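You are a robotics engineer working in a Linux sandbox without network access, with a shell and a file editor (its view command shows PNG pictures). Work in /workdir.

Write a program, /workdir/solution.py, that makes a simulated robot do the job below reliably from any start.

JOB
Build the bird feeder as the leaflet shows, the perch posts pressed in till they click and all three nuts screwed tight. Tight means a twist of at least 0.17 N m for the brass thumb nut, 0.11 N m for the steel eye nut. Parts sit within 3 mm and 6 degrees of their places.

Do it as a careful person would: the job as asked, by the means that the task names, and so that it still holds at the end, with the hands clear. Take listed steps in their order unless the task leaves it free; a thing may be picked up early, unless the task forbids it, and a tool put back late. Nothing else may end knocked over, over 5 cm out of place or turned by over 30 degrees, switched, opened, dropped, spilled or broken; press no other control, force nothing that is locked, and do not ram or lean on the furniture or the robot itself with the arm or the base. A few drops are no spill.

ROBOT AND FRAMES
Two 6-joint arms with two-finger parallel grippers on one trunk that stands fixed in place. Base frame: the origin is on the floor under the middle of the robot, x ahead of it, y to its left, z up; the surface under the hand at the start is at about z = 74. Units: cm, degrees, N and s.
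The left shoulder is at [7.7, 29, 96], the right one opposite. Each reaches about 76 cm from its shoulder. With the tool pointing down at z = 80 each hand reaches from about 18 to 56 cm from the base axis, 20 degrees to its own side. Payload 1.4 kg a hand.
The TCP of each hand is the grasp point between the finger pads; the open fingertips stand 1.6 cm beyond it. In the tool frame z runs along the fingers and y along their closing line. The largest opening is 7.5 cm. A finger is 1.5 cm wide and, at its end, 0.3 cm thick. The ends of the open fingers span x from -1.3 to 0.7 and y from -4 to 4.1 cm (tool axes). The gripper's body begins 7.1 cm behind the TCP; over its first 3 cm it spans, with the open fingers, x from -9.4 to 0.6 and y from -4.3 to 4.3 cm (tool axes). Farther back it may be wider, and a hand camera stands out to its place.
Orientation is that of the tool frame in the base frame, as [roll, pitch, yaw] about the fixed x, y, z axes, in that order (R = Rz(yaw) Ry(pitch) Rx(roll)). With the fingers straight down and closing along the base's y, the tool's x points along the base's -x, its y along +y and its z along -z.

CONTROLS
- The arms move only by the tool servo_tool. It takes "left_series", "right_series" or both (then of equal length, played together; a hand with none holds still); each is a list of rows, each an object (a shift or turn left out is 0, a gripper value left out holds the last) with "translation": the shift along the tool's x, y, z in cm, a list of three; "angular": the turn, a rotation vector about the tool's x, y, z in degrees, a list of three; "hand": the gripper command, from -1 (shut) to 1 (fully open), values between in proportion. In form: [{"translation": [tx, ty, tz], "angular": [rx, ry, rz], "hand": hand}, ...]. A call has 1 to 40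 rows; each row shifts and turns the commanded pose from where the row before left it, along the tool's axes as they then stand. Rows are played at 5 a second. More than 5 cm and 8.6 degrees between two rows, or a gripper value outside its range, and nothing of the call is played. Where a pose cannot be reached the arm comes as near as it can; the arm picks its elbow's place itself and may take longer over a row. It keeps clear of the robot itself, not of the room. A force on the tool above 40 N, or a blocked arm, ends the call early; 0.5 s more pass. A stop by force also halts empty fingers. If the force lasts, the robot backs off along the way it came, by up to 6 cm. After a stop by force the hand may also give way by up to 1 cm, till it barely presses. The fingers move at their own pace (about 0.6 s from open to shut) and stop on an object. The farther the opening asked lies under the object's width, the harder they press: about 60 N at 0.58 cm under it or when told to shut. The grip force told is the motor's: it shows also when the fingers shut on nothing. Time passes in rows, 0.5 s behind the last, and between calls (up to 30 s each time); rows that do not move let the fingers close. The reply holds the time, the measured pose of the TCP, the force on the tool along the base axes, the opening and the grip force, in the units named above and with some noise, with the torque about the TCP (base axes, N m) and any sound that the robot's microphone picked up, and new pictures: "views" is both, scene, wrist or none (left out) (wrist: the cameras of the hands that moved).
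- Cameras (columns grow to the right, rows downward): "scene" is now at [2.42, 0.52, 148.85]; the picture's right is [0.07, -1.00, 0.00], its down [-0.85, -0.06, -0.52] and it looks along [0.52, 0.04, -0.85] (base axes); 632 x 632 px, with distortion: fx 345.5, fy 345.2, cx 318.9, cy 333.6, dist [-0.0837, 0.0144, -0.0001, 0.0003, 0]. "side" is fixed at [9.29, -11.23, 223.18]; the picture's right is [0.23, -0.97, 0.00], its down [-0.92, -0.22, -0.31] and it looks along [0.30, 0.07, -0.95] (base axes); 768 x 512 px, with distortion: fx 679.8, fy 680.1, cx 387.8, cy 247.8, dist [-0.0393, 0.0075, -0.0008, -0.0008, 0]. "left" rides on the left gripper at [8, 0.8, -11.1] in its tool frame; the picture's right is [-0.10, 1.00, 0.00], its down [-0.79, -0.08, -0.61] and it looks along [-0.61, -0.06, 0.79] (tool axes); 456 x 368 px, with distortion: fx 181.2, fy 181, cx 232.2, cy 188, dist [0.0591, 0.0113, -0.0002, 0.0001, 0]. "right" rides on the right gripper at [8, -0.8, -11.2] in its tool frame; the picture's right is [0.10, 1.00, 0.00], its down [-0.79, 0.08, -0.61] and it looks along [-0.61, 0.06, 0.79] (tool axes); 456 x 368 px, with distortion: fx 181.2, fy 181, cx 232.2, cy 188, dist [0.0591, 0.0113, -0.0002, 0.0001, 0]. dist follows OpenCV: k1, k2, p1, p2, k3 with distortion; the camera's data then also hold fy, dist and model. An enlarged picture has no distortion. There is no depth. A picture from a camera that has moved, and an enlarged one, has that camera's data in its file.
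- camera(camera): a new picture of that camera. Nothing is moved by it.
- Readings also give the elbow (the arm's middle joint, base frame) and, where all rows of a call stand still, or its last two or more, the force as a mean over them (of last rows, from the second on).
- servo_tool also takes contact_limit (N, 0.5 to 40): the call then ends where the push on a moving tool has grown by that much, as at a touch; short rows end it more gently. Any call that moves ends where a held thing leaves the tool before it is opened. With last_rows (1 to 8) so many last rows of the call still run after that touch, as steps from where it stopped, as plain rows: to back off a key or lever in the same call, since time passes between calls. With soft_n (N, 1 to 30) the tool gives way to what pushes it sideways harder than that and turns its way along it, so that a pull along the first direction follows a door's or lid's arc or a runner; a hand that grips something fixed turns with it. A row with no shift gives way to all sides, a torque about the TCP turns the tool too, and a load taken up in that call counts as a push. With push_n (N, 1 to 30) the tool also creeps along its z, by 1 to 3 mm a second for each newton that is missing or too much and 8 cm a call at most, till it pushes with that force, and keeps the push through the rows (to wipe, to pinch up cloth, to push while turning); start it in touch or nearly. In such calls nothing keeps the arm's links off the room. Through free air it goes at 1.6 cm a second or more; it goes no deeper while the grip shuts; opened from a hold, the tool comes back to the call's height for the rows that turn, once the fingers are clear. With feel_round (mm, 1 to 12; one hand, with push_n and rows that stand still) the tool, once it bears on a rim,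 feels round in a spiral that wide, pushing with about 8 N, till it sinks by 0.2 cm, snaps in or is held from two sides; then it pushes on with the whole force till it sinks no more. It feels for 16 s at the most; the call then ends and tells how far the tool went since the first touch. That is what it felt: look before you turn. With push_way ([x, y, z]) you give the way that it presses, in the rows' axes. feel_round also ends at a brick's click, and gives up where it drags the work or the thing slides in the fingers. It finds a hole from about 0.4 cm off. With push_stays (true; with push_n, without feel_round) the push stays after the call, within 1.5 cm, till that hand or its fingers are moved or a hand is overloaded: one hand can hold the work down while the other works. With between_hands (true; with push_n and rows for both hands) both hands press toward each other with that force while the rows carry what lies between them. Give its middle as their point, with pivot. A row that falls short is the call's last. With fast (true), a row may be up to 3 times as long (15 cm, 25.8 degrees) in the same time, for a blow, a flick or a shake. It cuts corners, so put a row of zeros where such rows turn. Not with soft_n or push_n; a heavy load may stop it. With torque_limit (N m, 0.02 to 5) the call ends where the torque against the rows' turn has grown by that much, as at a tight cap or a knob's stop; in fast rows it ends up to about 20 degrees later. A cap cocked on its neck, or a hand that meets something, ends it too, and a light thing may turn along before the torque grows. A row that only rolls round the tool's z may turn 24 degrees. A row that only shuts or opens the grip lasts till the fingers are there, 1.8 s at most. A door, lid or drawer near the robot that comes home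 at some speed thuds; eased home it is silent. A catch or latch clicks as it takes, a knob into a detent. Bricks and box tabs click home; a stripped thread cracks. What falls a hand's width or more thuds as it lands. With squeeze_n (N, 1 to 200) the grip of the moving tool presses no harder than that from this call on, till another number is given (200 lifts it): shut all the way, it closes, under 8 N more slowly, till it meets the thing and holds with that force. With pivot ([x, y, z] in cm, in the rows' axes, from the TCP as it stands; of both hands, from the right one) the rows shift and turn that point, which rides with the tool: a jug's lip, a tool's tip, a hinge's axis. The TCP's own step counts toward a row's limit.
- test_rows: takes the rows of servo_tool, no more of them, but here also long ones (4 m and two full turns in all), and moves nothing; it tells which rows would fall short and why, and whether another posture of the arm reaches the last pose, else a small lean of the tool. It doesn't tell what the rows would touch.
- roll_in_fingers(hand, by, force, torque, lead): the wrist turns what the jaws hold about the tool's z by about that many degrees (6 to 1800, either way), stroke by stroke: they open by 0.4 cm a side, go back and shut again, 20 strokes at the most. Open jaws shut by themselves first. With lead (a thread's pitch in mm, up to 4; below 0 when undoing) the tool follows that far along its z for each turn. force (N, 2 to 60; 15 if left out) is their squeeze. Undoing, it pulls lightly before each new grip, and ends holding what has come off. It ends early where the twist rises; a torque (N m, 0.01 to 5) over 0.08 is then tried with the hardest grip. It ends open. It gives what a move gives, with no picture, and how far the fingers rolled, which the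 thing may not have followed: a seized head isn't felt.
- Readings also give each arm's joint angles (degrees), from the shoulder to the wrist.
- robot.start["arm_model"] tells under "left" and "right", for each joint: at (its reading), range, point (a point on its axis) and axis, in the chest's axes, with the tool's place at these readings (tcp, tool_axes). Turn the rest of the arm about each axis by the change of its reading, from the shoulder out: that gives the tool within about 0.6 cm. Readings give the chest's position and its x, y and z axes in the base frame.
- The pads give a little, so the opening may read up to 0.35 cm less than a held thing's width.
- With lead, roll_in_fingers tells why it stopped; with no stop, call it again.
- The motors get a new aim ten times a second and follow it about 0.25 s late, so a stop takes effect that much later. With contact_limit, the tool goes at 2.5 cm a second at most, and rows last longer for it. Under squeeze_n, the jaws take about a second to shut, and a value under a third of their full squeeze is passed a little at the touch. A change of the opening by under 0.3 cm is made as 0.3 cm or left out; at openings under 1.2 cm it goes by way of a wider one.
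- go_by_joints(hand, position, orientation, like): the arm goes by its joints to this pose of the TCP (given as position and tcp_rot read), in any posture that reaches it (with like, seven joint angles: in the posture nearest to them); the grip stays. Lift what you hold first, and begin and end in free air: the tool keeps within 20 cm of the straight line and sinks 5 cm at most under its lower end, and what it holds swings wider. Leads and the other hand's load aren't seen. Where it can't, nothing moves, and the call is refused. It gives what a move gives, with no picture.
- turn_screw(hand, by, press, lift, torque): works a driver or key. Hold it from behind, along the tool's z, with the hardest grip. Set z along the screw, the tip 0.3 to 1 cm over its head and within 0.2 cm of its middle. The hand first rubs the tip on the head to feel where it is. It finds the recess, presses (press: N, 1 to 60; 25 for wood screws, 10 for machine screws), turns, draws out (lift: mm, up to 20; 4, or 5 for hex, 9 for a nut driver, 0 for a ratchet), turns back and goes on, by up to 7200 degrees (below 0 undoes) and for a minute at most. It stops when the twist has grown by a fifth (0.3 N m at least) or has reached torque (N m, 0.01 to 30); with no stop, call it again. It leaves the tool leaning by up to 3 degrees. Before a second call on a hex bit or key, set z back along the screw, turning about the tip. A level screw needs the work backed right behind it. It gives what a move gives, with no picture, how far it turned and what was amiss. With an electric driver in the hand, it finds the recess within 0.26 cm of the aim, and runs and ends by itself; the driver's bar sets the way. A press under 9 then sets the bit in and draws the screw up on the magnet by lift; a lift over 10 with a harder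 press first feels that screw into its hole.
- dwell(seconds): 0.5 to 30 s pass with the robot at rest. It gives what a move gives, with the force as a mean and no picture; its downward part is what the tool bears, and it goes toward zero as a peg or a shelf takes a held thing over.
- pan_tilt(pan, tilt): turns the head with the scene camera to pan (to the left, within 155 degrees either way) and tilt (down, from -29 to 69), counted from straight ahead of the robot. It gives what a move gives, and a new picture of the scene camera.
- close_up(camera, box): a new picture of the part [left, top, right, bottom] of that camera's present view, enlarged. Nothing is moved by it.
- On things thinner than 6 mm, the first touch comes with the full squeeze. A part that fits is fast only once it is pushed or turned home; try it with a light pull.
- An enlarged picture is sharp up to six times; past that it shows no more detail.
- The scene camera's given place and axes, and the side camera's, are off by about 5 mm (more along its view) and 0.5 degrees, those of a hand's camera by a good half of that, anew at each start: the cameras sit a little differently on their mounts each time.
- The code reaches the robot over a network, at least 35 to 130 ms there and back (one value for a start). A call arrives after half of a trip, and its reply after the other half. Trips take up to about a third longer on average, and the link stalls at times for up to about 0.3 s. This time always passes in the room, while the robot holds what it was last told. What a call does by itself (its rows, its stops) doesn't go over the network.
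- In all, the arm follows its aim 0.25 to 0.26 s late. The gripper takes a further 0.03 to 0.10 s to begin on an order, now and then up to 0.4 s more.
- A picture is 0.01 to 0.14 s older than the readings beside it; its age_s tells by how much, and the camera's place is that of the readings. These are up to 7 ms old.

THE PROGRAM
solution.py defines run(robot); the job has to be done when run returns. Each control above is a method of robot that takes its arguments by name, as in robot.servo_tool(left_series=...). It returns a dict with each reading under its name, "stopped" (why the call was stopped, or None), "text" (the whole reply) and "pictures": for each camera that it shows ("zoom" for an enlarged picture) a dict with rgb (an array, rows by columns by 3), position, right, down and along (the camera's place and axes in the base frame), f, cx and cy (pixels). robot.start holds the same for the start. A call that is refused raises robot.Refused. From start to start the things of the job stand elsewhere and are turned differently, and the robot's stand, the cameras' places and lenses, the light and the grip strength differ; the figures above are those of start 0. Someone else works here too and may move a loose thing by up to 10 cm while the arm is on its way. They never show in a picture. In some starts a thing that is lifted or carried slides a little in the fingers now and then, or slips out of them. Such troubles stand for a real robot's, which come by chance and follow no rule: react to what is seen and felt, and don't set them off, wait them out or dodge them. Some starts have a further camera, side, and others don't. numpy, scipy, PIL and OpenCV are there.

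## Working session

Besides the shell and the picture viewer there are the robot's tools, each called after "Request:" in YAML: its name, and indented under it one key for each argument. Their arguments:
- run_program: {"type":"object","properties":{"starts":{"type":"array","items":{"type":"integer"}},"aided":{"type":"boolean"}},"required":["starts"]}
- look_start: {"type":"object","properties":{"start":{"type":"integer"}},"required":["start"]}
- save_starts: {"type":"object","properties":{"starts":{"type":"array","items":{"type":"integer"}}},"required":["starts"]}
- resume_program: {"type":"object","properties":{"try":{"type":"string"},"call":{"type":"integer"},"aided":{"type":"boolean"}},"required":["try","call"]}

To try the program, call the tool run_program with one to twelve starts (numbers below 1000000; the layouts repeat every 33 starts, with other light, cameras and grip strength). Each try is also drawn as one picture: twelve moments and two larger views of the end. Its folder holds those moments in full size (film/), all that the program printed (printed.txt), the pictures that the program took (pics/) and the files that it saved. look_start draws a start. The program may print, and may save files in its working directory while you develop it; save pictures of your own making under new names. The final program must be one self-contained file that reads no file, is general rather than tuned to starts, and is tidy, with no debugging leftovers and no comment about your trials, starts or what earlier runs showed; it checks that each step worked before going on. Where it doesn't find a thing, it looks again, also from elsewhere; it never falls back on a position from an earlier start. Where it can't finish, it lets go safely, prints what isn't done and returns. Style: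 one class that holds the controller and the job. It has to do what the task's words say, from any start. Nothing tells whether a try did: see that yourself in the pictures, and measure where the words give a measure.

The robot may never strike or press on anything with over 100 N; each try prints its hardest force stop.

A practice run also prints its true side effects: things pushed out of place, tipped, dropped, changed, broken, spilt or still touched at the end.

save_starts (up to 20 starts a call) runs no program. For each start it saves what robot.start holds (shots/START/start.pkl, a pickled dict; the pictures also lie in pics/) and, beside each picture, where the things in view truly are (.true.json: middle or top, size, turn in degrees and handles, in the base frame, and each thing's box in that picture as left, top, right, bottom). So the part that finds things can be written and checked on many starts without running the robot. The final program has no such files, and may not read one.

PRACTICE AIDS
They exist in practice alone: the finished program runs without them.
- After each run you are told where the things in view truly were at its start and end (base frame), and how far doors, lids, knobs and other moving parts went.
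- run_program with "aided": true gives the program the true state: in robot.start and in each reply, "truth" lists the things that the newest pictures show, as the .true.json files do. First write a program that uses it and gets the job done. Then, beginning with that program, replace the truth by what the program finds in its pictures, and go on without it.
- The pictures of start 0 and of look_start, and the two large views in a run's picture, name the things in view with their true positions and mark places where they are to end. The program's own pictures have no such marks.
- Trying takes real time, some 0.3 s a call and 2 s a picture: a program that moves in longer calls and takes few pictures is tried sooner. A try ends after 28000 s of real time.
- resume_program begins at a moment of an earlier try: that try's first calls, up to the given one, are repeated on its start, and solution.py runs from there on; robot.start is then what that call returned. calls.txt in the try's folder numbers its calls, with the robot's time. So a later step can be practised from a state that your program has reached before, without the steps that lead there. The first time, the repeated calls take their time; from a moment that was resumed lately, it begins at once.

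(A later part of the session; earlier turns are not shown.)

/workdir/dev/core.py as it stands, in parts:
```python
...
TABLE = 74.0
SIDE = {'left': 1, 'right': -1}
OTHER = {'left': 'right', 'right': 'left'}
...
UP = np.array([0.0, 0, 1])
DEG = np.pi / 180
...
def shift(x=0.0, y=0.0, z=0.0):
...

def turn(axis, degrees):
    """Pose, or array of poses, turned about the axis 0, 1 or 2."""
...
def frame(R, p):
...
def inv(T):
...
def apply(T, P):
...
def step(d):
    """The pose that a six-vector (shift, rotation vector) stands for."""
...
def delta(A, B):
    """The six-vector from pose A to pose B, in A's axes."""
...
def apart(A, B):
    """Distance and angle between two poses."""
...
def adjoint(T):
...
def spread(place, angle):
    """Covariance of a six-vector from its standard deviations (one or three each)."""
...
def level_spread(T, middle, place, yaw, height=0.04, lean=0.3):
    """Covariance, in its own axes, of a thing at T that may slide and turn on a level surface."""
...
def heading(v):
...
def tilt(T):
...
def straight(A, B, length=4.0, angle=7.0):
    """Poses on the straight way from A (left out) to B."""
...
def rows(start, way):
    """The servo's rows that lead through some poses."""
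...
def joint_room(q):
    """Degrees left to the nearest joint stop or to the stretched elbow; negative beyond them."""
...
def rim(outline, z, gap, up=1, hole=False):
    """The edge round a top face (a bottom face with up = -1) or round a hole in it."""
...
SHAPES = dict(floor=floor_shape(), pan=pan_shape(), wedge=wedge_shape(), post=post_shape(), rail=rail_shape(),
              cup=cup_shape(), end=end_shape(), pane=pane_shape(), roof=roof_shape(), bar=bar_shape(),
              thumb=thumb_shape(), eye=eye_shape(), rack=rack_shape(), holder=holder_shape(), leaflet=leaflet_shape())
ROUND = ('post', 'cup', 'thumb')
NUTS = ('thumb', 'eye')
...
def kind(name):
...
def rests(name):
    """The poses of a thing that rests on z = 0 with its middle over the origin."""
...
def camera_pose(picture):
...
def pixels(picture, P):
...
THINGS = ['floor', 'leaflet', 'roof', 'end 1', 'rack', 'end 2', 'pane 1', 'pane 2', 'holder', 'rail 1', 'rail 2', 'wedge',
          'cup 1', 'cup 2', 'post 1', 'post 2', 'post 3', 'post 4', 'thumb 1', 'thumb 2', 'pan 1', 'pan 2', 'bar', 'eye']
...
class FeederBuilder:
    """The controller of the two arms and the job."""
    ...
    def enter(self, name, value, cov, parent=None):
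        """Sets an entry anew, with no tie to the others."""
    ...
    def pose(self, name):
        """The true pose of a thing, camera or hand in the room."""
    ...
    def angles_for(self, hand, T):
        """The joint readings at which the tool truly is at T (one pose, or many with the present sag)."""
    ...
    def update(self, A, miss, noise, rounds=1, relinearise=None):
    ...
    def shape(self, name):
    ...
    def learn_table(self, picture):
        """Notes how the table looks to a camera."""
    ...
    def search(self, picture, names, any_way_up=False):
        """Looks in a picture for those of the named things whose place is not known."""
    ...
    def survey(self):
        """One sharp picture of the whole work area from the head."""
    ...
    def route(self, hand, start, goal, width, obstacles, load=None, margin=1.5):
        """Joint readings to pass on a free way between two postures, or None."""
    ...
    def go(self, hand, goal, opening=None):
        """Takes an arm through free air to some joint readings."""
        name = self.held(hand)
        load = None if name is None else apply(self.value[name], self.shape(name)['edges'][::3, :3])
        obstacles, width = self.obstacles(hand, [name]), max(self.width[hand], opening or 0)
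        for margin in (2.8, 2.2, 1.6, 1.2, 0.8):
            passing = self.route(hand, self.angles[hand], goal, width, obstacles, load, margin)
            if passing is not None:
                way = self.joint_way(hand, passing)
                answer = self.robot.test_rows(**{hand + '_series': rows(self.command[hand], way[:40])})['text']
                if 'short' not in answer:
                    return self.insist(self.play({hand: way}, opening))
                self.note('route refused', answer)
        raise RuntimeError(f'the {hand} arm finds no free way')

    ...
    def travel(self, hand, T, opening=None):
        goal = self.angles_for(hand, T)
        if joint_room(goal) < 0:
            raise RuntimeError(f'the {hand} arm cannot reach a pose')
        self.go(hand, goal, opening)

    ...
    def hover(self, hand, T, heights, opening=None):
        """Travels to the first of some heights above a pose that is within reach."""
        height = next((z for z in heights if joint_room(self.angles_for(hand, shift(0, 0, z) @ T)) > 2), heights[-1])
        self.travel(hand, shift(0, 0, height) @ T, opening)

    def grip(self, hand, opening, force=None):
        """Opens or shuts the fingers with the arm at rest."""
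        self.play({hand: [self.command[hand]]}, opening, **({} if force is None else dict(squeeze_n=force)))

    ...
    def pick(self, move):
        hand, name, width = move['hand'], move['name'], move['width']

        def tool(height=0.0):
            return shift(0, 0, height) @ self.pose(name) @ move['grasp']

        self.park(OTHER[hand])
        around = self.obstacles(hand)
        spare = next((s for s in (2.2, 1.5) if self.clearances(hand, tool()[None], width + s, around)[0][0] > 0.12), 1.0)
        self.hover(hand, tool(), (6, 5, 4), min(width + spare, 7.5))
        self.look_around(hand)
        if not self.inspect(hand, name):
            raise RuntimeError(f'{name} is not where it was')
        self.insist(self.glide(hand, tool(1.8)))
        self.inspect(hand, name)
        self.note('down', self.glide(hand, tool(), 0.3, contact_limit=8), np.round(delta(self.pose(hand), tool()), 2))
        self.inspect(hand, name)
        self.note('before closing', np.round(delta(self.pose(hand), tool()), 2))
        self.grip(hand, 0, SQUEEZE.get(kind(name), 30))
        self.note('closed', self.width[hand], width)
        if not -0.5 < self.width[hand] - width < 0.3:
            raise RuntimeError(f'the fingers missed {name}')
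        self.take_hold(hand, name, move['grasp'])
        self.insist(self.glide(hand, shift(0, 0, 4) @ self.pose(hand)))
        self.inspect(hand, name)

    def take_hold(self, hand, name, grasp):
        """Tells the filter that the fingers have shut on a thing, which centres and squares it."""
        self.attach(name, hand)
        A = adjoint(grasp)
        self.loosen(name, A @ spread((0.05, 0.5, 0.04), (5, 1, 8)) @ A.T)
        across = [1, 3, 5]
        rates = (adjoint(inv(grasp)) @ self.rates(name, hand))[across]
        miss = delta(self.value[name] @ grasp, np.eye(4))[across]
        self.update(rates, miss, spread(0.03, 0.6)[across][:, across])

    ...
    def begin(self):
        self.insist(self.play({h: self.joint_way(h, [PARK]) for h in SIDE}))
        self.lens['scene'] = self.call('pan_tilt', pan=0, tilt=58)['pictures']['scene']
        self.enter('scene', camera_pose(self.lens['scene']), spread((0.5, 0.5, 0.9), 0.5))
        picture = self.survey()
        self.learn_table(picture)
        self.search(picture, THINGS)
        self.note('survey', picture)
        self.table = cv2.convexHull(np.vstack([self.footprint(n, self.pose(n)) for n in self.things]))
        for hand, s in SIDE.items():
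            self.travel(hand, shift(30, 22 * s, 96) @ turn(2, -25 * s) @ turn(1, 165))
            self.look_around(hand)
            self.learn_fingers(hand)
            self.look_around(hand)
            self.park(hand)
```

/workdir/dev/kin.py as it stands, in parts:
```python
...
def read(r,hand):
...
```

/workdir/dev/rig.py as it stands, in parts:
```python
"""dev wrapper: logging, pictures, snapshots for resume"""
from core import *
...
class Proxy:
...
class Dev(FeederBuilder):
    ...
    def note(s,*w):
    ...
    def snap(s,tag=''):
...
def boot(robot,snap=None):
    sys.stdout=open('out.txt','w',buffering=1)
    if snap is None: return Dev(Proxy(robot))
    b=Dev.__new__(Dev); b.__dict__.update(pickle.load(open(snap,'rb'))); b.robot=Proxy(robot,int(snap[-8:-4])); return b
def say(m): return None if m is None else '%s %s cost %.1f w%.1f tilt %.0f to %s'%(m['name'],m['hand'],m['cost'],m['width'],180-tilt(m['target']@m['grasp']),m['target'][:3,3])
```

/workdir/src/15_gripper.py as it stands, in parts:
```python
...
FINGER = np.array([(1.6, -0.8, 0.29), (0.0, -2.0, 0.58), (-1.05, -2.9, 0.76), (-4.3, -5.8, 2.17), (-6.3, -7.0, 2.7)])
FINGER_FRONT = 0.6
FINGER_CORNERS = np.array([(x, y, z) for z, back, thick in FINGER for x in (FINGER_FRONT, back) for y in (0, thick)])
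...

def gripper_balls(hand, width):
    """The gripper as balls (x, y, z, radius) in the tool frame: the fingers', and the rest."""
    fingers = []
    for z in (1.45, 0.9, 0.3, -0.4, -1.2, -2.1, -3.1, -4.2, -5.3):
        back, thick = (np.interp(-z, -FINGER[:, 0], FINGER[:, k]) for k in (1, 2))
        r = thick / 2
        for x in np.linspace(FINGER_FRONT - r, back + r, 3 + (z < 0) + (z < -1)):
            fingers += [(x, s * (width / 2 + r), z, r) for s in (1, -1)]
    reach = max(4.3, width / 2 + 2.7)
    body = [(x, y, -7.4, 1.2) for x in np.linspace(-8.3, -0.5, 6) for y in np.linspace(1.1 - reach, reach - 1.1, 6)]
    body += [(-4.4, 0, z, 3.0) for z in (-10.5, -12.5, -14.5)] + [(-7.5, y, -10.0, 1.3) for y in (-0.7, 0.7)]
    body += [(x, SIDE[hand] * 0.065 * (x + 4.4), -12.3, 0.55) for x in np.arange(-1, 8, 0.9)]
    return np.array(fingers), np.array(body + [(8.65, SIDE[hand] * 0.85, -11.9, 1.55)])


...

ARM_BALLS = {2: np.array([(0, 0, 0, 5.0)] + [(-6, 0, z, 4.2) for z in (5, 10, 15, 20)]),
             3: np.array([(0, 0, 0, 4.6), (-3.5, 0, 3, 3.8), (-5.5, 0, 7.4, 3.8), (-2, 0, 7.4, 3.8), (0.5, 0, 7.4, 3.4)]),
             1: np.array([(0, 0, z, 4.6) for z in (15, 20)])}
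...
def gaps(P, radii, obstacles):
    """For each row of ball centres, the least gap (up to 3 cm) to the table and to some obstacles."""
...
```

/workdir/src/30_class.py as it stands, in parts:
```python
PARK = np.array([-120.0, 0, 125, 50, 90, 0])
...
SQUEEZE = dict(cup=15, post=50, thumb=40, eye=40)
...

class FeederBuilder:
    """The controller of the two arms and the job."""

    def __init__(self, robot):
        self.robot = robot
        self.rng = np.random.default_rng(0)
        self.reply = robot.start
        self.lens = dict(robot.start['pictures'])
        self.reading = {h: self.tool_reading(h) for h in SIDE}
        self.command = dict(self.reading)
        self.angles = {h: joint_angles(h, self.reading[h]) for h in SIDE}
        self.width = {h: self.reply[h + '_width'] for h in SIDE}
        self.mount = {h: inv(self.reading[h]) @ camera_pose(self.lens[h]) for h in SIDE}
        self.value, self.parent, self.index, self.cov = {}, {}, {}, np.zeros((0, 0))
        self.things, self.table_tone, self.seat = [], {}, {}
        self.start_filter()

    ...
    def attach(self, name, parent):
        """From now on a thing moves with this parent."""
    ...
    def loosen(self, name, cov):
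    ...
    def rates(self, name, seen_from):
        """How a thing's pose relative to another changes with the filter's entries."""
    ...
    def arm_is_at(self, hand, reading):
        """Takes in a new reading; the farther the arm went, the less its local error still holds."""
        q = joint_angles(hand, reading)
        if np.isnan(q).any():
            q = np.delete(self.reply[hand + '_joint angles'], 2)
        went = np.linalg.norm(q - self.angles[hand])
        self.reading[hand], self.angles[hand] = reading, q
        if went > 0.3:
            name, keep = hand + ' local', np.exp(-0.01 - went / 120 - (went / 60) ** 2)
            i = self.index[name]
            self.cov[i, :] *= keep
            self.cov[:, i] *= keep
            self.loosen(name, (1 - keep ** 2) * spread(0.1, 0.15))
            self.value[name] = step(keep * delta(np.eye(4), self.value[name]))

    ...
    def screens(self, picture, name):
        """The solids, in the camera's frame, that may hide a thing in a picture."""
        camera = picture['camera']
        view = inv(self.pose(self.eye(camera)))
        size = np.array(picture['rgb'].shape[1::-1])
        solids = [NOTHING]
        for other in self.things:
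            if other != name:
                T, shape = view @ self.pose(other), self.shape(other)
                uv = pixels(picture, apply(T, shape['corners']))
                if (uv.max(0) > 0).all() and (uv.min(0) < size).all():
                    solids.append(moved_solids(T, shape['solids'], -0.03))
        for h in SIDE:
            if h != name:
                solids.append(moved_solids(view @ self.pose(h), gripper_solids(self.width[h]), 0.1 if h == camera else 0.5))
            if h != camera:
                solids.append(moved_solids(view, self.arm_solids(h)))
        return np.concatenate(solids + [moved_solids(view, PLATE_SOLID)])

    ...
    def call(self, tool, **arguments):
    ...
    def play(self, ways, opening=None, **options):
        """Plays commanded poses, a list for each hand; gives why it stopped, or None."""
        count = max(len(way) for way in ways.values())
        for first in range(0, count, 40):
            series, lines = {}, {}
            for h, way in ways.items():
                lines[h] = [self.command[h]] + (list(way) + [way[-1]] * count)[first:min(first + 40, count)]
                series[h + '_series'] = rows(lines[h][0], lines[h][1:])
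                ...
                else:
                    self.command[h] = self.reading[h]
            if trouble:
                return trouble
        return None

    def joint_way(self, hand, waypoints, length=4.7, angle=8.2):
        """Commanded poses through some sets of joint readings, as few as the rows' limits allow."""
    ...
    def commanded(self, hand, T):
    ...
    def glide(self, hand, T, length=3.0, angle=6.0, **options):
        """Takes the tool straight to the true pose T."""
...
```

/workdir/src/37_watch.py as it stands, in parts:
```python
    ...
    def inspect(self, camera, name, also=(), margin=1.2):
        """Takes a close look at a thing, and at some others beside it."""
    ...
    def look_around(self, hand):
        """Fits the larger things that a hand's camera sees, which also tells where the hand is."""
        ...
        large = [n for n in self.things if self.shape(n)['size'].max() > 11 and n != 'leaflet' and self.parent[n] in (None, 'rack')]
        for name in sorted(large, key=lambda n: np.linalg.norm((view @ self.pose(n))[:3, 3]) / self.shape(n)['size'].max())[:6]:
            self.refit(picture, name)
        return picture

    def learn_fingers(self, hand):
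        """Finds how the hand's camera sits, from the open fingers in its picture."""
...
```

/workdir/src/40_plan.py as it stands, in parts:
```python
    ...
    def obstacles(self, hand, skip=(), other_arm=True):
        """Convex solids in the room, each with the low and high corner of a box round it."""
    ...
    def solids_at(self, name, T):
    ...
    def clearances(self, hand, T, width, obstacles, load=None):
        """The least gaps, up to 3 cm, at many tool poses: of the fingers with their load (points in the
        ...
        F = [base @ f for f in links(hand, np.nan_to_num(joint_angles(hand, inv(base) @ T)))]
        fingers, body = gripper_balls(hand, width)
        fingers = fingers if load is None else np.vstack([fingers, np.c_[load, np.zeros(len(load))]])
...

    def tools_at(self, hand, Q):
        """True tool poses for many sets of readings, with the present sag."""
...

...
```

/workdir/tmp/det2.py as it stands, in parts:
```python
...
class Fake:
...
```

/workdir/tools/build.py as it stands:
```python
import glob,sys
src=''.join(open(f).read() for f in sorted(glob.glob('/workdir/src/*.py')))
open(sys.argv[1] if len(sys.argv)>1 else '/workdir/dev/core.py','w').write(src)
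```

```bash
cd /workdir; cat > src/27_grips.py <<'E'


# ---------------------------------------------------------------- grips and places

def along(offsets, z, width, penalty):
    return [((u * s, 0, z), 1, width, penalty * u) for u in offsets for s in ((1, -1) if u else (1,))]


# Where each kind may be pinched: point, closing axis, width, and how much worse that is than the best.
GRIPS = dict(pan=along((0, 2, 3.5, 4.7), 1.45, 3.96, 0.1) + [((u, 0, 1.3), 0, 0.15, 1.6) for u in (5.63, -5.63)]
             + [((0, v, 1.3), 1, 0.15, 2.0) for v in (1.91, -1.91)],
             wedge=along((0, 2, 3.5, 4.7), 1.35, 3.94, 0.12), post=[((0, 0, z), 0, 1.59, 0) for z in (1.75, 2.1)],
             rail=along((0, 2.5, 5), 0.6, 1.8, 0.15), cup=[((0, 0, 2.35), 0, 4.82, 0)],
             roof=along((0, 2, 4.5), 5.15, 2.4, 0.5), bar=along((0, 2.5, 4.5), 0.5, 1.98, 0.15),
             end=[((0, 0, 11.3), 0, 1.79, 0)] + [((0, y, 10), 0, 1.79, 0.2) for y in (2.6, -2.6)],
             pane=along((0, 2.5, 4.5), 6.8, 0.3, 0.12), thumb=[((0, 0, 0.95), 0, 2.46, 0)],
             eye=[((0, 0, 3.2), 1, 0.66, 0), ((0, 0, 2.69), 0, 3.22, 0.3), ((0, 0, 0.6), 0, 2.0, 0.5)])

# Points of the pads (x, z) that may take the pinch, the best first, and what each costs.
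PAD = np.array([(-0.1, 0.2), (-0.1, 0.5), (-0.1, 0.8), (0.2, 0.8), (-0.5, 0.8), (-0.1, 1.05), (0.2, 1.05), (-0.45, 1.05),
                (-0.1, 1.25), (0.25, 1.25), (-0.45, 1.25), (0.35, 1.38)])
PAD_COST = 0.8 * PAD[:, 1] + 0.5 * np.abs(PAD[:, 0] + 0.1) + 3 * np.maximum(PAD[:, 1] - 1.1, 0)

# For each kind: its places on the floor, the height on the part that fingers must stay above there,
# and the heights above the place at which it meets a hole, rod or groove.
PLACES = dict(pan=([shift(0, v, 0.95) for v in (4.9, -4.9)], 0.8, [0.75]), wedge=([shift(0, 0, 0.95)], 0.8, [0.75]),
              post=([shift(u, v, 0.94) for u in (10, -10) for v in (8.2, -8.2)], 0.78, [0.76]),
              rail=([shift(0, v, 3.71) for v in (8.2, -8.2)], 0, [1.28]),
              cup=([shift(u, 0, 0.95) for u in (11.8, -11.8)], 0.8, [0.75]),
              end=([turn(2, a) @ shift(-7.4, 0, 0.95) for a in (0, 180)], 1.4, [15.95, 0.75]),
              pane=([shift(0, v, 3.95) for v in (3.39, -3.39)], 1.4, [8.25]), roof=([shift(0, 0, 9.7)], 4.45, [3.5]),
              bar=([shift(0, 0, 15.2)], 0, [1.7]), thumb=([shift(u, 0, 16.0) for u in (7.4, -7.4)], 0, [0.9]),
              eye=([shift(0, 0, 16.0)], 0, [0.8]))


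def alike(name):
    """The turns that leave a thing looking the same."""
    return turn(2, np.arange(0, 360, 15 if kind(name) in ROUND else SHAPES[kind(name)]['headings']))


def grasps(name, planes):
    """Tool poses in a part's frame, each as deep as some planes (normal, height) under the fingers allow;
    with their widths and costs."""
    found = []
    for point, axis, width, cost in GRIPS[kind(name)]:
        y = np.eye(3)[axis]
        sides = alike(name) if kind(name) in ROUND else turn(2, [0, 180])
        G = (shift(*point) @ sides @ frame(np.c_[np.cross(y, -UP), y, -UP], np.zeros(3)))[:, None] @ turn(1, np.arange(0, 360, 5))
        G = G.reshape(-1, 1, 4, 4) @ np.array([shift(-x, 0, -z) for x, z in PAD])
        fine = np.ones(G.shape[:2], bool)
        for normal, height in planes:
            lowest = (carried(G.reshape(-1, 4, 4), FINGER_CORNERS * [1, 0, 1]) @ normal).min(1).reshape(fine.shape)
            fine &= (lowest > height + 0.13) & (G[..., :3, 2] @ normal < -0.4) & (np.abs(G[..., :3, 1] @ normal) < 0.13)
        costs = np.where(fine, cost + PAD_COST, np.inf)
        found += [(g[c.argmin()], width, c.min()) for g, c in zip(G, costs) if c.min() < np.inf]
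    return [np.array(column) for column in zip(*found)] or [np.zeros((0, 4, 4)), np.zeros(0), np.zeros(0)]


def slanted(T, widths, skews, tips):
    """Tool poses turned about the vertical and tipped sideways against their grasps, which a light part
    follows as the fingers shut; with the openings that they need and their costs."""
    skew, tip = (a.ravel() for a in np.meshgrid(skews, tips))
    facing = turn(2, heading(T[:, :3, 1].T) - 90)
    facing[:, :3, 3] = carried(T, np.array([[0, 0, 1.0]]))[:, 0]
    S = facing[:, None] @ turn(2, skew) @ turn(0, tip) @ (inv(facing) @ T)[:, None]
    a, b = np.abs(skew) * DEG, np.abs(tip) * DEG
    openings = np.minimum(widths[:, None] / np.cos(a) / np.cos(b) + 2.5 * np.tan(a) + 1.2 * np.tan(b) + 1.1, 7.5)
    lowest = [(F @ np.c_[FINGER_CORNERS[:4] * [1, 0, 1], np.ones(4)].T)[..., 2, :].min(-1) for F in (T[:, None], S)]
    S[..., 2, 3] += np.maximum(TABLE + 0.15 - lowest[1] + np.abs(S[..., 2, 1]) * (openings / 2 + 0.3), 0) * (b > 0)
    return S, openings, 4 * a + 7 * b + (a + b > 0)


def ground_under(T, height=TABLE):
    """A level plane of the room as (normal, height) in the frame of a thing at T."""
    return T[2, :3], height - T[2, 3]
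E
python3 - <<'E'
import re
p='/workdir/src/27_grips.py'; s=open(p).read()
s=s.replace("""    lowest = [(F @ np.c_[FINGER_CORNERS[:4] * [1, 0, 1], np.ones(4)].T)[..., 2, :].min(-1) for F in (T[:, None], S)]
    S[..., 2, 3] += np.maximum(TABLE + 0.15 - lowest[1] + np""","""    lowest = (S[..., 2, :3] @ (FINGER_CORNERS * [1, 0, 1]).T).min(-1) + S[..., 2, 3]
    S[..., 2, 3] += np.maximum(TABLE + 0.15 - lowest + np""")
open(p,'w').write(s)
p='/workdir/src/15_gripper.py'; s=open(p).read()
a=s.index('def gripper_balls'); b=s.index('ARM_BALLS = ')
s=s[:a]+'''def finger_balls():
    """Both shut fingers as balls (x, y, z, radius) in the tool frame."""
    balls = []
    for z in (1.45, 0.9, 0.3, -0.4, -1.2, -2.1, -3.1, -4.2, -5.3):
        back, thick = (np.interp(-z, -FINGER[:, 0], FINGER[:, k]) for k in (1, 2))
        r = thick / 2
        for x in np.linspace(FINGER_FRONT - r, back + r, 3 + (z < 0) + (z < -1)):
            balls += [(x, s * r, z, r) for s in (1, -1)]
    return np.array(balls)


FINGER_BALLS = finger_balls()
CARRIAGE_BALLS = np.array([(x, y, -7.4, 1.2) for x in np.linspace(-8.3, -0.5, 6) for y in np.linspace(-3.2, 3.2, 6)])
MOTOR_BALLS = {hand: np.array([(-4.4, 0, z, 3.0) for z in (-10.5, -12.5, -14.5)] + [(-7.5, y, -10.0, 1.3) for y in (-0.7, 0.7)]
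                              + [(x, s * 0.065 * (x + 4.4), -12.3, 0.55) for x in np.arange(-1, 8, 0.9)]
                              + [(8.65, s * 0.85, -11.9, 1.55)]) for hand, s in SIDE.items()}


def carried(T, balls, sideways=None):
    """Where some balls are at each of many poses, perhaps shifted along the poses' y."""
    P = balls[:, :3] @ T[:, :3, :3].transpose(0, 2, 1) + T[:, None, :3, 3]
    return P if sideways is None else P + sideways[..., None] * T[:, None, :3, 1]


'''+s[b:]
open(p,'w').write(s)
p='/workdir/src/40_plan.py'; s=open(p).read()
a=s.index("        fingers, body = gripper_balls"); b=s.index("    def tools_at")
s=s[:a]+'''        half = np.reshape(width, (-1, 1)) / 2
        fingers = carried(T, FINGER_BALLS, half * np.sign(FINGER_BALLS[:, 1]))
        near = gaps(fingers, FINGER_BALLS[:, 3], obstacles)
        if load is not None:
            near = np.minimum(near, gaps(carried(T, load), np.zeros(len(load)), obstacles))
        body = [carried(T, CARRIAGE_BALLS, np.maximum(half - 1.6, 0) * CARRIAGE_BALLS[:, 1] / 3.2), carried(T, MOTOR_BALLS[hand])]
        P = np.concatenate(body + [carried(F[k], B) for k, B in ARM_BALLS.items()], 1)
        radii = np.concatenate([CARRIAGE_BALLS, MOTOR_BALLS[hand], *ARM_BALLS.values()])[:, 3]
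        count = len(CARRIAGE_BALLS) + len(MOTOR_BALLS[hand])
        own = (P[:, :count] - F[1][:, None, :3, 3]) @ F[1][:, :3, :3]
        own[..., 2] -= np.clip(own[..., 2], 0, 26.4)
        to_upper_arm = (np.linalg.norm(own, axis=2) - radii[:count]).min(1) - 5.4
        return near, np.minimum(gaps(P, radii, obstacles), to_upper_arm)

'''+s[b:]
open(p,'w').write(s)
E
cat > src/45_choose.py <<'E'

    # ------------------------------------------------------------ choosing hand, grip and place

    def reach_cost(self, hand, T, lifts):
        """How awkward many tool poses are, with the same ones raised; infinite out of reach."""
        room = np.min([joint_room(self.angles_for(hand, shift(0, 0, z) @ T)) for z in lifts], 0)
        return np.where(room > 3, np.maximum(14 - room, 0) ** 2 / 60 + 1.6 * (1 + T[..., 2, 2]), np.inf)

    def crowding_cost(self, hand, T, widths, obstacles, lifts):
        """How tight it is at many tool poses and above them; infinite where the arm has no room."""
        cost = np.zeros(len(T))
        for z in lifts:
            i = np.flatnonzero(cost < np.inf)
            if len(i):
                fingers, body = self.clearances(hand, shift(0, 0, z) @ T[i], widths[i], obstacles)
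                tight = np.maximum(1.6 - body, 0) ** 2 + 4 * np.maximum(0.13 - fingers, 0)
                cost[i] = np.where((fingers > 0.04) & (body > 0.35), np.maximum(cost[i], tight), np.inf)
        return cost

    def stances(self, hand, T, widths, obstacles, lifts, extra=0.0):
        """Tool poses to choose from, a row for each grasp.  Their crowding is worked out only when needed."""
        return dict(hand=hand, poses=T, widths=np.broadcast_to(widths, T.shape[:2]), obstacles=obstacles, lifts=lifts,
                    cost=self.reach_cost(hand, T, (0, lifts[-1])) + extra, checked=np.zeros(T.shape[:2], bool))

    def cheapest(self, costs, stages, limit=np.inf):
        """The least cost, under a limit, of a grasp with one of its stances at each stage; gives it with
        the grasp's row and the stances' columns, or None."""
        while len(costs):
            total = costs + sum(stage['cost'].min(1) for stage in stages)
            best = np.argsort(total)[:min(60, np.count_nonzero(total < limit))]
            if not len(best):
                break
            columns = [stage['cost'][best].argmin(1) for stage in stages]
            for stage, column in zip(stages, columns):
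                fresh = ~stage['checked'][best, column]
                if fresh[0]:
                    i = best[fresh], column[fresh]
                    stage['cost'][i] += self.crowding_cost(stage['hand'], stage['poses'][i], stage['widths'][i],
                                                           stage['obstacles'], stage['lifts'])
                    stage['checked'][i] = True
                    break
            else:
                return total[best[0]], best[0], [column[0] for column in columns]
        return None

    def free_places(self, name):
        """The places on the floor that a part of this kind may still go to."""
        taken = [self.seat[n] for n in self.seat if kind(n) == kind(name)]
        return [T for T in PLACES[kind(name)][0] if all(apart(T, other)[0] > 1 for other in taken)]

    def fitting_goal(self, name):
        """The poses in which a part may be put into the feeder."""
        _, keep_above, rises = PLACES[kind(name)]
        tips = [shift(0, 0, 0.17) @ turn(0, a) for a in (5, -5)] if name == 'wedge' else [np.eye(4)]
        poses = np.concatenate([self.pose('floor') @ T @ tip @ alike(name) for T in self.free_places(name) for tip in tips])
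        return dict(fits=True, poses=poses, plane=(UP, keep_above), extra=0.0, lean=16 if kind(name) in NUTS else 90,
                    lifts=(0, 1.5, max(4, rises[0] / 2), max(4, rises[0] + 1.5)))

    def leaving(self, name, hand, G, widths, goal):
        """The stances in which a hand may let go of a part at a goal."""
        T = goal['poses'][None] @ G[:, None]
        extra = np.where(T[..., 2, 2] < -np.cos(goal['lean'] * DEG), goal['extra'], np.inf)
        return self.stances(hand, T, np.maximum(widths + 0.45, 1.25)[:, None], self.obstacles(hand, [name], False), goal['lifts'], extra)

    def best_move(self, name, source, goal, slant=False, limit=np.inf):
        """The best way to take a part from a pose to a goal, or None.  The goal keeps what holds for all
        sources of one attitude."""
        attitude = tuple(np.round(source[2, :3], 1))
        if attitude not in goal:
            G, widths, costs = grasps(name, [ground_under(source), goal['plane']])
            goal[attitude] = G, widths, costs, [self.leaving(name, hand, G, widths, goal) for hand in SIDE if len(G)]
        G, widths, costs, ends = goal[attitude]
        best = None
        for end in ends:
            usable = np.flatnonzero(costs + end['cost'].min(1) < limit)
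            if not len(usable):
                continue
            T, openings, extra = slanted(source @ G[usable], widths[usable], *self.slants(name, slant))
            start = self.stances(end['hand'], T, openings, end['obstacles'] + self.solids_at(name, source), (0, 1.5, 4), extra)
            some = dict(end, **{key: end[key][usable] for key in ('poses', 'widths', 'cost', 'checked')})
            found = self.cheapest(costs[usable], [start, some], limit)
            end['cost'][usable], end['checked'][usable] = some['cost'], some['checked']
            if found:
                limit, g, (s, t) = found
                best = dict(name=name, hand=end['hand'], cost=limit, grasp=G[usable[g]], width=widths[usable[g]], goal=goal,
                            reach=inv(source) @ T[g, s], opening=openings[g, s], target=goal['poses'][t])
        return best

    def slants(self, name, slant):
        """By how much the fingers may be turned and tipped against a part when they take it."""
        if not slant:
            return [0], [0]
        if self.parent[name]:
            return [0], [0, 3, -3, 6, -6]
        return [0] if kind(name) in ('cup', 'thumb') else [0, 15, -15, 30, -30, 45, -45], [0, 10, -10, 20, -20, 32, -32]

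    def footprint(self, name, T):
        return cv2.convexHull(apply(T, self.shape(name)['corners'])[:, :2].astype(np.float32))

    def room_map(self, skip, lanes=()):
        """For each square centimetre (x, y + 100), how far it lies from things, lanes and the table's rim."""
        free = np.zeros((120, 200), np.uint8)
        cv2.fillConvexPoly(free, np.round(self.table[..., ::-1] + [100, 0]).astype(np.int32), 1)
        free = cv2.dilate(free, np.ones((3, 3), np.uint8))
        for outline in [self.footprint(n, self.pose(n)) for n in self.things if n not in skip] + list(lanes):
            cv2.fillConvexPoly(free, np.round(outline[..., ::-1] + [100, 0]).astype(np.int32), 0)
        return cv2.distanceTransform(free, cv2.DIST_L2, 5) - 0.5

    def room_at(self, room, name, T):
        x, y = np.round(apply(T, self.shape(name)['edges'][::3, :3])[:, :2] + [0, 100]).astype(int).T
        return room[np.clip(x, 0, 119), np.clip(y, 0, 199)].min()

    def free_spots(self, room, name, count):
        """Well spread places on the table with room round them, those within easy reach first."""
        grid = np.array(list(itertools.product(range(25, 70), range(-48, 49))))
        spare = room[grid[:, 0], grid[:, 1] + 100] - min(self.shape(name)['size'][:2]) / 2
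        far = np.hypot(grid[:, 0] - 6, np.abs(grid[:, 1]) - 30)
        spots = []
        for k in np.argsort(0.05 * np.linalg.norm(grid - [30, 0], axis=1) + 0.3 * np.maximum(far - 46, 0) - np.minimum(spare, 4)):
            if spare[k] > 1 and len(spots) < count and all(np.linalg.norm(grid[k] - p) > 7 for p in spots):
                spots.append(grid[k])
        return spots

    def table_goal(self, name, rest, onward=True, lanes=()):
        """Free poses on the table for a part, each with the cost of taking it on into the feeder from there."""
        room, fitting, poses, extra = self.room_map([name], lanes), self.fitting_goal(name), [], []
        standing = tilt(rest) < 5
        for (x, y), yaw in itertools.product(self.free_spots(room, name, 14), range(0, self.shape(name)['headings'] if standing else 360, 20)):
            T = shift(x, y, TABLE) @ turn(2, yaw) @ rest
            spare = self.room_at(room, name, T)
            if spare > 1:
                move = onward and self.best_move(name, T, fitting, limit=min(extra, default=np.inf) + 1.5)
                poses += list(T @ alike(name)) if standing else [T]
                far = np.hypot(x - 6, abs(y) - 30)
                cost = move['cost'] if move else 9 + 0.3 * max(far - 42, 0) + 0.3 * max(3 - spare, 0)
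                extra += [cost] * (len(poses) - len(extra))
        return dict(fits=False, poses=np.array(poses or [shift(999) @ rest]), extra=np.array(extra or [0]), lean=90, lifts=(0, 1.5, 4),
                    plane=ground_under(shift(0, 0, TABLE) @ rest))

    def plan(self, name):
        """The best next move for a part: into the feeder, or to a place from where that can be done."""
        source, fitting = self.pose(name), self.fitting_goal(name)
        move = self.best_move(name, source, fitting)
        if not move or move['cost'] > 4:
            move = self.best_move(name, source, fitting, True, move['cost'] if move else 8) or move
        if (not move or move['cost'] > 5) and kind(name) != 'pane':
            for rest in [rests(name)[name == 'eye'], rests(name)[0]][:1 + (name == 'eye')]:
                limit = move['cost'] + 1 if move else np.inf
                goal = self.table_goal(name, rest)
                move = self.best_move(name, source, goal, False, limit) or self.best_move(name, source, goal, True, limit) or move
        return move
E
cat > tmp/plan1.py <<'E'
import sys; sys.argv=[sys.argv[0],'q']+sys.argv[1:]; exec(open('/workdir/tmp/det2.py').read().split('ims=[]')[0])
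import os
ORDER=['wedge','pan','pan']+['post']*4+['rail']*2+['cup']*2+['end']*2+['pane']*2+['roof','bar','thumb','thumb','eye']
def load(st):
    f=f'/workdir/tmp/state{st}.pkl'
    R=Fake(st); b=FeederBuilder(R)
    if os.path.exists(f): b.__dict__.update(pickle.load(open(f,'rb'))); return b
    b.lens['scene']=R.p; b.enter('scene',camera_pose(R.p),spread((.5,.5,.9),.5))
    for h in SIDE: b.angles[h]=np.array([-95.,-25,115,80,90,0])
    M=b.survey(); b.learn_table(M); b.search(M,THINGS)
    pickle.dump({k:b.__dict__[k] for k in ('value','parent','index','cov','things','angles')},open(f,'wb')); return b
if __name__=='__main__':
  for st in map(int,sys.argv[2:]):
    b=load(st); out=[]; b.table=cv2.convexHull(np.vstack([b.footprint(n,b.pose(n)) for n in b.things]))
    for i,k in enumerate(ORDER):
        if i==3 or b.pose('floor')[0,3]>50: b.value['floor'][0,3]=min(41,b.pose('floor')[0,3])
        names=[n for n in b.things if kind(n)==k and n not in b.seat]
        if not names: continue
        t0=time.time(); n=names[0]; s=k
        for step_ in range(3):
            p=b.plan(n)
            if not p: s+=' NONE%s'%np.round(b.pose(n)[:2,3]); break
            sl=apart(p['reach'],p['grasp'])[1]
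            s+=' %s%.1f%s'%(p['hand'][0],p['cost'],'/s%.0f'%sl if sl>1 else '')
            if p['goal']['fits']: break
            b.value[n]=p['target']; b.parent[n]=None; s+='>%s'%np.round(p['target'][:2,3])
        T=p['target'] if p and p['goal']['fits'] else b.pose('floor')@b.free_places(n)[0]
        out.append(s+(' (%.0fs)'%(time.time()-t0) if time.time()-t0>3 else ''))
        b.seat[n]=min(b.free_places(n),key=lambda P:apart(b.pose('floor')@P,T)[0]); b.value[n]=b.seat[n]; b.parent[n]='floor'
    print(st,np.round(b.pose('floor')[:2,3]),' | '.join(out),flush=True)
E
python3 tools/build.py; cd tmp; (timeout 560 python3 plan1.py 8 1 2 3 7 > p1.txt 2>&1 &) ; timeout 560 python3 plan1.py 0 4 5 6 9 > p2.txt 2>&1; sleep 15; cat p1.txt p2.txt
```

```text
8 [41.  4.] wedge l2.4 | pan r1.8 | pan r2.5 | post r2.8>[ 30. -29.] r2.0 | post r6.3/s15>[ 30. -29.] r2.0 | post l2.4 | post r5.7/s10>[ 33. -36.] r2.2 | rail l1.5 | rail l1.5 | cup r0.5 | cup r0.7>[ 29. -16.] l0.2 | end r1.6 | end r0.6 | pane r0.3 | pane r0.8 | roof l1.6 | bar l2.3 | thumb r0.9 | thumb r1.4>[ 29. -16.] l0.8 | eye r10.1>[ 29. -15.] r7.0>[ 30. -17.] l0.6
1 [38.  1.] pan l3.6 | pan r2.0 | post r2.8>[ 31. -34.] r2.0 | post r3.3>[ 25. -16.] r2.1 | post r3.1>[ 31. -34.] r2.0 | rail l1.5 | rail l1.5 | cup r0.2 | end r0.5 | end r1.1 | pane r0.3 | pane r0.4 | roof l2.3 | bar l2.3 | thumb r0.7 | eye r8.2/s18>[ 25. -18.] l0.6
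2 [41. 15.] wedge l2.3 | pan l1.8 | pan l1.8 | post r2.8>[ 26. -11.] r2.0 | post l3.0 | post l6.9/s20>[26. 25.] l2.0 | post l9.4/s20>[28. 32.] l2.3 | rail l1.5 | rail l1.5 | cup r0.3 | cup r0.3>[27. -4.] l0.2 | end l3.6 | end r0.9 | pane r1.9 | pane l2.9 | roof l1.6 | thumb r1.3>[27.  0.] l0.6 | thumb l4.2/s10 | eye r6.8>[ 33. -13.] l0.2
3 [37. -2.] wedge r4.9/s10 | pan r4.6 | pan r6.1>[54. -4.] l2.2 | post r6.7/s20>[ 29. -37.] r2.0 | post r4.1 | rail l1.5 | cup r0.2 | cup r0.6 | end r0.8 | end r0.4 | pane r0.3 | pane r0.3 | roof l1.6 | bar l2.7 | thumb r0.6 | thumb r1.1 | eye l7.8/s15>[32. 19.] l0.5
7 [37.  5.] wedge l6.9/s20>[54. 16.] l2.4 | pan r1.8 | pan l3.9 | post l4.2 | post r3.7 | rail l1.5 | rail l1.7 | cup r0.2 | end r1.5 | end r0.6 | pane r0.3 | pane r0.5 | roof l1.4 | bar l5.9/s20 | thumb r0.9 | thumb l4.3/s20 | eye r10.1>[ 27. -14.] r7.9/s15>[ 30. -37.] r1.0
0 [41. 11.] wedge NONE[37. 14.] | pan r4.5 | pan l1.9 | post l0.4 | post r2.7 | post r11.8/s35>[ 32. -11.] l2.2 | post l7.4/s15>[30. -7.] r2.0 | rail l1.5 | rail l1.5 | cup r0.5 | cup r0.3>[ 32. -10.] l0.2 | end l2.3 | end r0.9 | pane r3.4/s6 | pane r2.6 | roof l2.4 | bar l1.9 | thumb r1.5 | thumb l0.7 | eye l5.1>[36. 33.] l0.3
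4 [41.  6.] wedge l2.5 | pan l2.0 | pan l2.1 | post r6.1/s20 | post r2.8>[ 29. -12.] r2.0 | post r10.7/s35>[ 29. -12.] r2.0 | post l3.2 | rail l1.5 | rail l1.5 | cup r0.5 | cup l1.5 | end r2.1 | end r0.6 | pane NONE[ 60. -26.] | pane r1.4 | roof l3.8/s10 | bar l2.3 | thumb r0.9 | thumb r6.2/s20>[ 30. -15.] l0.7 | eye r7.0/s10>[ 30. -15.] l0.4
5 [41.  6.] wedge l2.4 | pan l1.7 | pan r4.5 | post r2.8>[ 38. -41.] r2.0 | post r4.4>[ 45. -36.] r2.0 | post r3.3>[ 45. -36.] r2.1 | post r6.7/s20>[ 35. -34.] l2.2 | rail l1.5 | rail l1.5 | cup r0.3 | cup l0.3 | end r2.2 | end r0.6 | pane r5.2/s6 | pane r1.4 | roof l2.2 | bar l2.3 | thumb r0.9 | thumb l4.2/s20 | eye r11.1/s44>[ 34. -14.] l0.5
6 [41.  3.] wedge l4.5>[49. 31.] l3.1 | pan r7.8/s46 | pan r1.8 | post r2.6 | post r2.0 | post r2.8>[ 50. -44.] r2.0 | post NONE[36.  6.] | rail l1.5 | rail l1.5 | cup r0.2 | cup r2.7 | end r0.7 | end r1.4 | pane NONE[ 62. -28.] | pane NONE[ 68. -28.] | roof l2.8 | bar l2.3 | thumb r0.9 | thumb r2.4>[37. 24.] l0.8 | eye l8.1/s20>[37. 24.] l0.6
9 [41. 10.] wedge l2.4 | pan l1.7 | pan l1.7 | post r2.6 | post l10.1/s32>[ 40. -28.] r2.0 | post r2.8 | post r2.8>[ 28. -23.] l2.0 | rail l1.5 | rail l1.5 | cup r0.4 | cup r0.3>[ 32. -12.] l0.2 | end l1.8 | end r0.7 | pane r2.4/s6 | pane r2.5 | roof l2.2 | bar l2.1 | thumb r1.1 | thumb l4.4/s20 | eye r10.1>[30. -9.] r5.1>[ 31. -11.] l0.3
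```

```bash
cd /workdir; cat > src/50_move.py <<'E'

    # ------------------------------------------------------------ travelling

    def held(self, hand):
        return next((n for n in self.things if self.parent[n] == hand), None)

    def go(self, hand, goal, opening=None):
        """Takes an arm through free air to some joint readings."""
        self.anchor(hand)
        name = self.held(hand)
        load = None if name is None else apply(self.value[name], self.shape(name)['edges'][::3, :3])
        obstacles, width = self.obstacles(hand, [name]), max(self.width[hand], opening or 0)
        for margin in (2.8, 2.2, 1.6, 1.2, 0.8):
            passing = self.route(hand, self.angles[hand], goal, width, obstacles, load, margin)
            if passing is not None:
                way = self.joint_way(hand, passing)
                answer = self.robot.test_rows(**{hand + '_series': rows(self.command[hand], way[:40])})['text']
                if 'short' not in answer:
                    return self.insist(self.play({hand: way}, opening))
                self.note('route refused', answer)
        raise Trouble(f'the {hand} arm finds no free way')

    def anchor(self, hand):
        """Rows count from the commanded pose, which pushing shifts unseen; a move by joints sets it anew."""
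        if hand in self.adrift:
            self.adrift.discard(hand)
            T = self.reading[hand]
            try:
                self.call('go_by_joints', hand=hand, position=T[:3, 3].tolist(), like=self.reply[hand + '_joint angles'],
                          orientation=Rotation.from_matrix(T[:3, :3]).as_euler('xyz', degrees=True).tolist())
            except self.robot.Refused as refusal:
                self.note('anchor refused', refusal)
            self.note('anchored', np.round(delta(self.command[hand], T), 2), np.round(delta(T, self.reading[hand]), 2))
            self.command[hand] = T

    def insist(self, trouble):
        if trouble:
            raise Trouble(trouble)

    def travel(self, hand, T, opening=None):
        goal = self.angles_for(hand, T)
        if joint_room(goal) < 0:
            raise Trouble(f'the {hand} arm cannot reach a pose')
        self.go(hand, goal, opening)

    def park(self, hand):
        if np.abs(self.angles[hand] - PARK).max() > 3:
            self.go(hand, PARK)

    def hover(self, hand, T, heights, opening=None):
        """Travels to the first of some heights above a pose that is within reach."""
        height = next((z for z in heights if joint_room(self.angles_for(hand, shift(0, 0, z) @ T)) > 2), heights[-1])
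        self.travel(hand, shift(0, 0, height) @ T, opening)

    def grip(self, hand, opening, force=None):
        """Opens or shuts the fingers with the arm at rest."""
        self.play({hand: [self.command[hand]]}, opening, **({} if force is None else dict(squeeze_n=force)))

    def nudge(self, hand, T, length=2.0, gain=0.7, **options):
        """Moves the tool toward the true pose T by adding a share of what is missing to the present command."""
        aim = self.command[hand] @ step(gain * delta(self.reading[hand], self.commanded(hand, T)))
        return self.play({hand: straight(self.command[hand], aim, length, 5)}, **options)

    def slide(self, hand, way, length=2.0, **options):
        """Shifts the command by a vector of the room."""
        A = self.command[hand]
        return self.play({hand: straight(A, A @ shift(*(self.pose(hand)[:3, :3].T @ way)), length)}, **options)

    def home_in(self, hand, goal, tolerance, tries=4):
        """Nudges the tool to the true pose goal() until it is near enough."""
        for _ in range(tries):
            far, turned = apart(self.pose(hand), goal())
            if far + 0.05 * turned < tolerance:
                break
            self.insist(self.nudge(hand, goal()))

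    # ------------------------------------------------------------ handling parts

    def pick(self, move):
        hand, name, width = move['hand'], move['name'], move['width']

        def tool(height=0.0):
            return shift(0, 0, height) @ self.pose(name) @ move['reach']

        self.park(OTHER[hand])
        wider = np.minimum(move['opening'] + np.array([1.2, 0.5, 0]), 7.5)
        fingers, body = self.clearances(hand, np.array([tool()] * 3), wider, self.obstacles(hand))
        self.hover(hand, tool(), (6, 5, 4), wider[np.argmax((fingers > fingers[2] - 0.02) & (body > min(body[2], 1.5) - 0.02))])
        self.look_around(hand)
        if not self.inspect(hand, name):
            raise Trouble(f'{name} is not where it was')
        self.insist(self.glide(hand, tool(1.8)))
        self.inspect(hand, name)
        self.home_in(hand, lambda: tool(1.8), 0.22, 2)
        self.insist(self.slide(hand, tool(0.05)[:3, 3] - self.pose(hand)[:3, 3], 0.3))
        self.inspect(hand, name)
        self.home_in(hand, tool, 0.16, 2)
        self.note('before closing', np.round(delta(self.pose(hand), tool()), 2), self.reply[hand + '_force'])
        self.grip(hand, 0, SQUEEZE.get(kind(name), 30))
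        self.note('closed', self.width[hand], width)
        if not -0.5 < self.width[hand] - width < 0.3:
            raise Trouble(f'the fingers missed {name}')
        self.take_hold(hand, name, move['grasp'], apart(move['grasp'], move['reach'])[1])
        self.insist(self.slide(hand, 4 * UP, 1.0))
        self.inspect(hand, name)
        self.note('in hand', np.round(delta(move['grasp'], inv(self.value[name])) * [1, 1, 1, 57, 57, 57], 2))

    def take_hold(self, hand, name, grasp, slant):
        """Tells the filter that the fingers have shut on a thing, which centres and squares it."""
        self.attach(name, hand)
        A = adjoint(grasp)
        self.loosen(name, A @ spread((0.05 + slant / 60, 0.5, 0.04 + slant / 100), (5 + slant, 1 + slant / 8, 8 + slant)) @ A.T)
        across = [1, 3, 5]

        def linearise():
            held = self.value[name] @ grasp
            return (adjoint(inv(grasp)) @ self.rates(name, hand))[across], delta(held, np.eye(4))[across]

        self.update(*linearise(), spread(0.03, 0.6)[across][:, across], 3, linearise)

    def let_go(self, hand, name, parent):
        self.grip(hand, max(self.width[hand] + 0.5, 1.25))
        self.attach(name, parent)
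        self.loosen(name, spread(0.06, 1))

    def destination(self, hand, name, goal):
        """The best of a goal's poses for a part as it now sits in the fingers, or None."""
        G = inv(self.value[name])[None]
        found = self.cheapest(np.zeros(1), [self.leaving(name, hand, G, np.array([self.width[hand]]), goal)])
        return found and goal['poses'][found[2][0]]

    def put_down(self, hand, name, T):
        def tool(height=0.0):
            return shift(0, 0, height) @ T @ inv(self.value[name])

        self.hover(hand, tool(), (4, 3, 2))
        self.look_around(hand)
        self.inspect(hand, name)
        self.insist(self.glide(hand, tool(0.5)))
        self.home_in(hand, lambda: tool(0.5), 0.25, 2)
        self.insist(self.slide(hand, (tool(-0.25)[2, 3] - self.pose(hand)[2, 3]) * UP, 0.15))
        self.note('put', np.round(delta(self.pose(name), T), 2), self.reply[hand + '_force'])
        self.let_go(hand, name, None)
        self.grip(hand, min(self.width[hand] + 0.7, 7.5))
        self.enter(name, T @ inv(T) @ self.pose(name), spread(0.2, 3))
        self.insist(self.slide(hand, 4 * UP, 1.0))
        self.inspect(hand, name)

    def fit_in(self, hand, name, target):
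        place, rises = inv(self.pose('floor')) @ target, PLACES[kind(name)][2]

        def tool(height=0.0):
            return self.pose('floor') @ shift(0, 0, height) @ place @ inv(self.value[name])

        def miss(height=0.0):
            D = inv(self.pose('floor')) @ self.pose(name) @ inv(shift(0, 0, height) @ place)
            at = place[:3, 3] + height * UP
            return np.r_[apply(D, at) - at, delta(np.eye(4), D)[3:] / DEG]

        def look(*cameras):
            for camera in cameras:
                self.inspect(camera, name, ['floor'], 2.5)

        self.hover(hand, tool(), rises[0] + np.array([4, 2.5, 1.5]))
        self.loosen('floor', level_spread(self.pose('floor'), np.zeros(3), 0.05, 0.2, 0, 0))
        self.look_around(hand)
        look(hand)
        for rise in rises:
            self.insist(self.glide(hand, tool(rise + 0.4), 1.5))
            look(hand, 'scene')
            self.note('seen', miss(rise + 0.4))
            self.home_in(hand, lambda: tool(rise + 0.4), 0.1)
            look(hand)
            self.home_in(hand, lambda: tool(rise + 0.4), 0.09)
            self.note('aimed', miss(rise + 0.4))
            self.insist(self.slide(hand, -(miss(rise)[2] + min(rise + 0.35, 1.1)) * UP, 0.15))
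            self.note('pushed', miss(), self.reply[hand + '_force'])
            if miss(rise)[2] > -0.35:
                way = (self.pose(hand)[:3, :3].T @ -UP).tolist()
                self.play({hand: [self.command[hand]] * 2}, push_n=6, feel_round=4, push_way=way)
                self.note('felt', miss(), self.reply[hand + '_force'], self.reply['text'])
                self.command[hand] = self.reading[hand]
                self.adrift.add(hand)
            look(hand)
            self.note('seen', miss())
        if kind(name) == 'post':
            way = (self.pose(hand)[:3, :3].T @ -UP).tolist()
            self.play({hand: [self.command[hand]] * 10}, push_n=20, push_way=way)
            self.note('pressed', miss(), self.reply[hand + '_force'], self.reply['text'])
            self.adrift.add(hand)
            look(hand)
            self.note('seen', miss())
            self.glide(hand, self.pose(hand))
        self.let_go(hand, name, 'floor')
        self.seat[name] = min(self.free_places(name), key=lambda T: apart(T, place)[0])
        self.insist(self.slide(hand, 4 * UP, 1.0))
        look(hand)
        self.note('left at', miss())

    def carry_out(self, move):
        hand, name, goal = move['hand'], move['name'], move['goal']
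        self.pick(move)
        target = self.destination(hand, name, goal)
        if target is None:
            raise Trouble(f'{name} sits badly in the fingers')
        (self.fit_in if goal['fits'] else self.put_down)(hand, name, target)

    def begin(self):
        self.insist(self.play({h: self.joint_way(h, [PARK]) for h in SIDE}))
        self.lens['scene'] = self.call('pan_tilt', pan=0, tilt=58)['pictures']['scene']
        self.enter('scene', camera_pose(self.lens['scene']), spread((0.5, 0.5, 0.9), 0.5))
        picture = self.survey()
        self.learn_table(picture)
        self.search(picture, THINGS)
        self.note('survey', picture)
        self.table = cv2.convexHull(np.vstack([self.footprint(n, self.pose(n)) for n in self.things]))
        for hand, s in SIDE.items():
            self.travel(hand, shift(30, 22 * s, 96) @ turn(2, -25 * s) @ turn(1, 165))
            self.look_around(hand)
            self.learn_fingers(hand)
            self.look_around(hand)
            self.park(hand)
E
python3 - <<'E'
p='/workdir/src/30_class.py'; s=open(p).read()
s=s.replace('''class FeederBuilder:''','''class Trouble(Exception):
    """A step did not work."""


class FeederBuilder:''')
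s=s.replace("self.things, self.table_tone, self.seat = [], {}, {}","self.things, self.table_tone, self.seat, self.adrift = [], {}, {}, set()")
s=s.replace("""            if trouble:
                return trouble
""","""            if trouble:
                self.adrift.update(ways)
                return trouble
""")
open(p,'w').write(s)
p='/workdir/src/37_watch.py'; s=open(p).read()
s=s.replace("""        for name in sorted(large, key=lambda n: np.linalg.norm((view @ self.pose(n))[:3, 3]) / self.shape(n)['size'].max())[:6]:
""","""        size = np.array(picture['rgb'].shape[1::-1])
        spans = {n: np.ptp(np.clip(pixels(picture, apply(view @ self.pose(n), self.shape(n)['corners'])), 0, size), axis=0) for n in large}
        for name in sorted((n for n in large if spans[n].min() > 25), key=lambda n: -spans[n].sum())[:4]:
""")
open(p,'w').write(s)
p='/workdir/dev/rig.py'; s=open(p).read()
s=s.replace("b.robot=Proxy(robot,int(snap[-8:-4])); return b","b.robot=Proxy(robot,int(snap[-8:-4])); b.__dict__.setdefault('adrift',set()); return b")
s=s.replace("def say(m): return None if m is None else '%s %s cost %.1f w%.1f tilt %.0f to %s'%(m['name'],m['hand'],m['cost'],m['width'],180-tilt(m['target']@m['grasp']),m['target'][:3,3])",
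"def say(m): return None if m is None else 'MOVE %s %s %s cost %.1f w%.1f tilt %.0f slant %.0f to %s grasp at %s'%(m['name'],m['hand'],'fit' if m['goal']['fits'] else 'table',m['cost'],m['width'],180-tilt(m['target']@m['grasp']),apart(m['grasp'],m['reach'])[1],m['target'][:3,3],m['grasp'][:3,3])")
open(p,'w').write(s)
E
cat > solution.py <<'E'
import sys; sys.path.insert(0,'/workdir/dev')
from rig import *
def run(robot):
    b=boot(robot,'/workdir/runs/011_start8/snap0047.pkl')
    try:
        for n in ('wedge','pan 1','pan 2','post 3'):
            while n not in b.seat:
                m=b.plan(n); print(say(m)); b.carry_out(m); b.snap(n)
    except Exception: print(traceback.format_exc())
E
python3 tools/build.py
```

```text
(no output)
```

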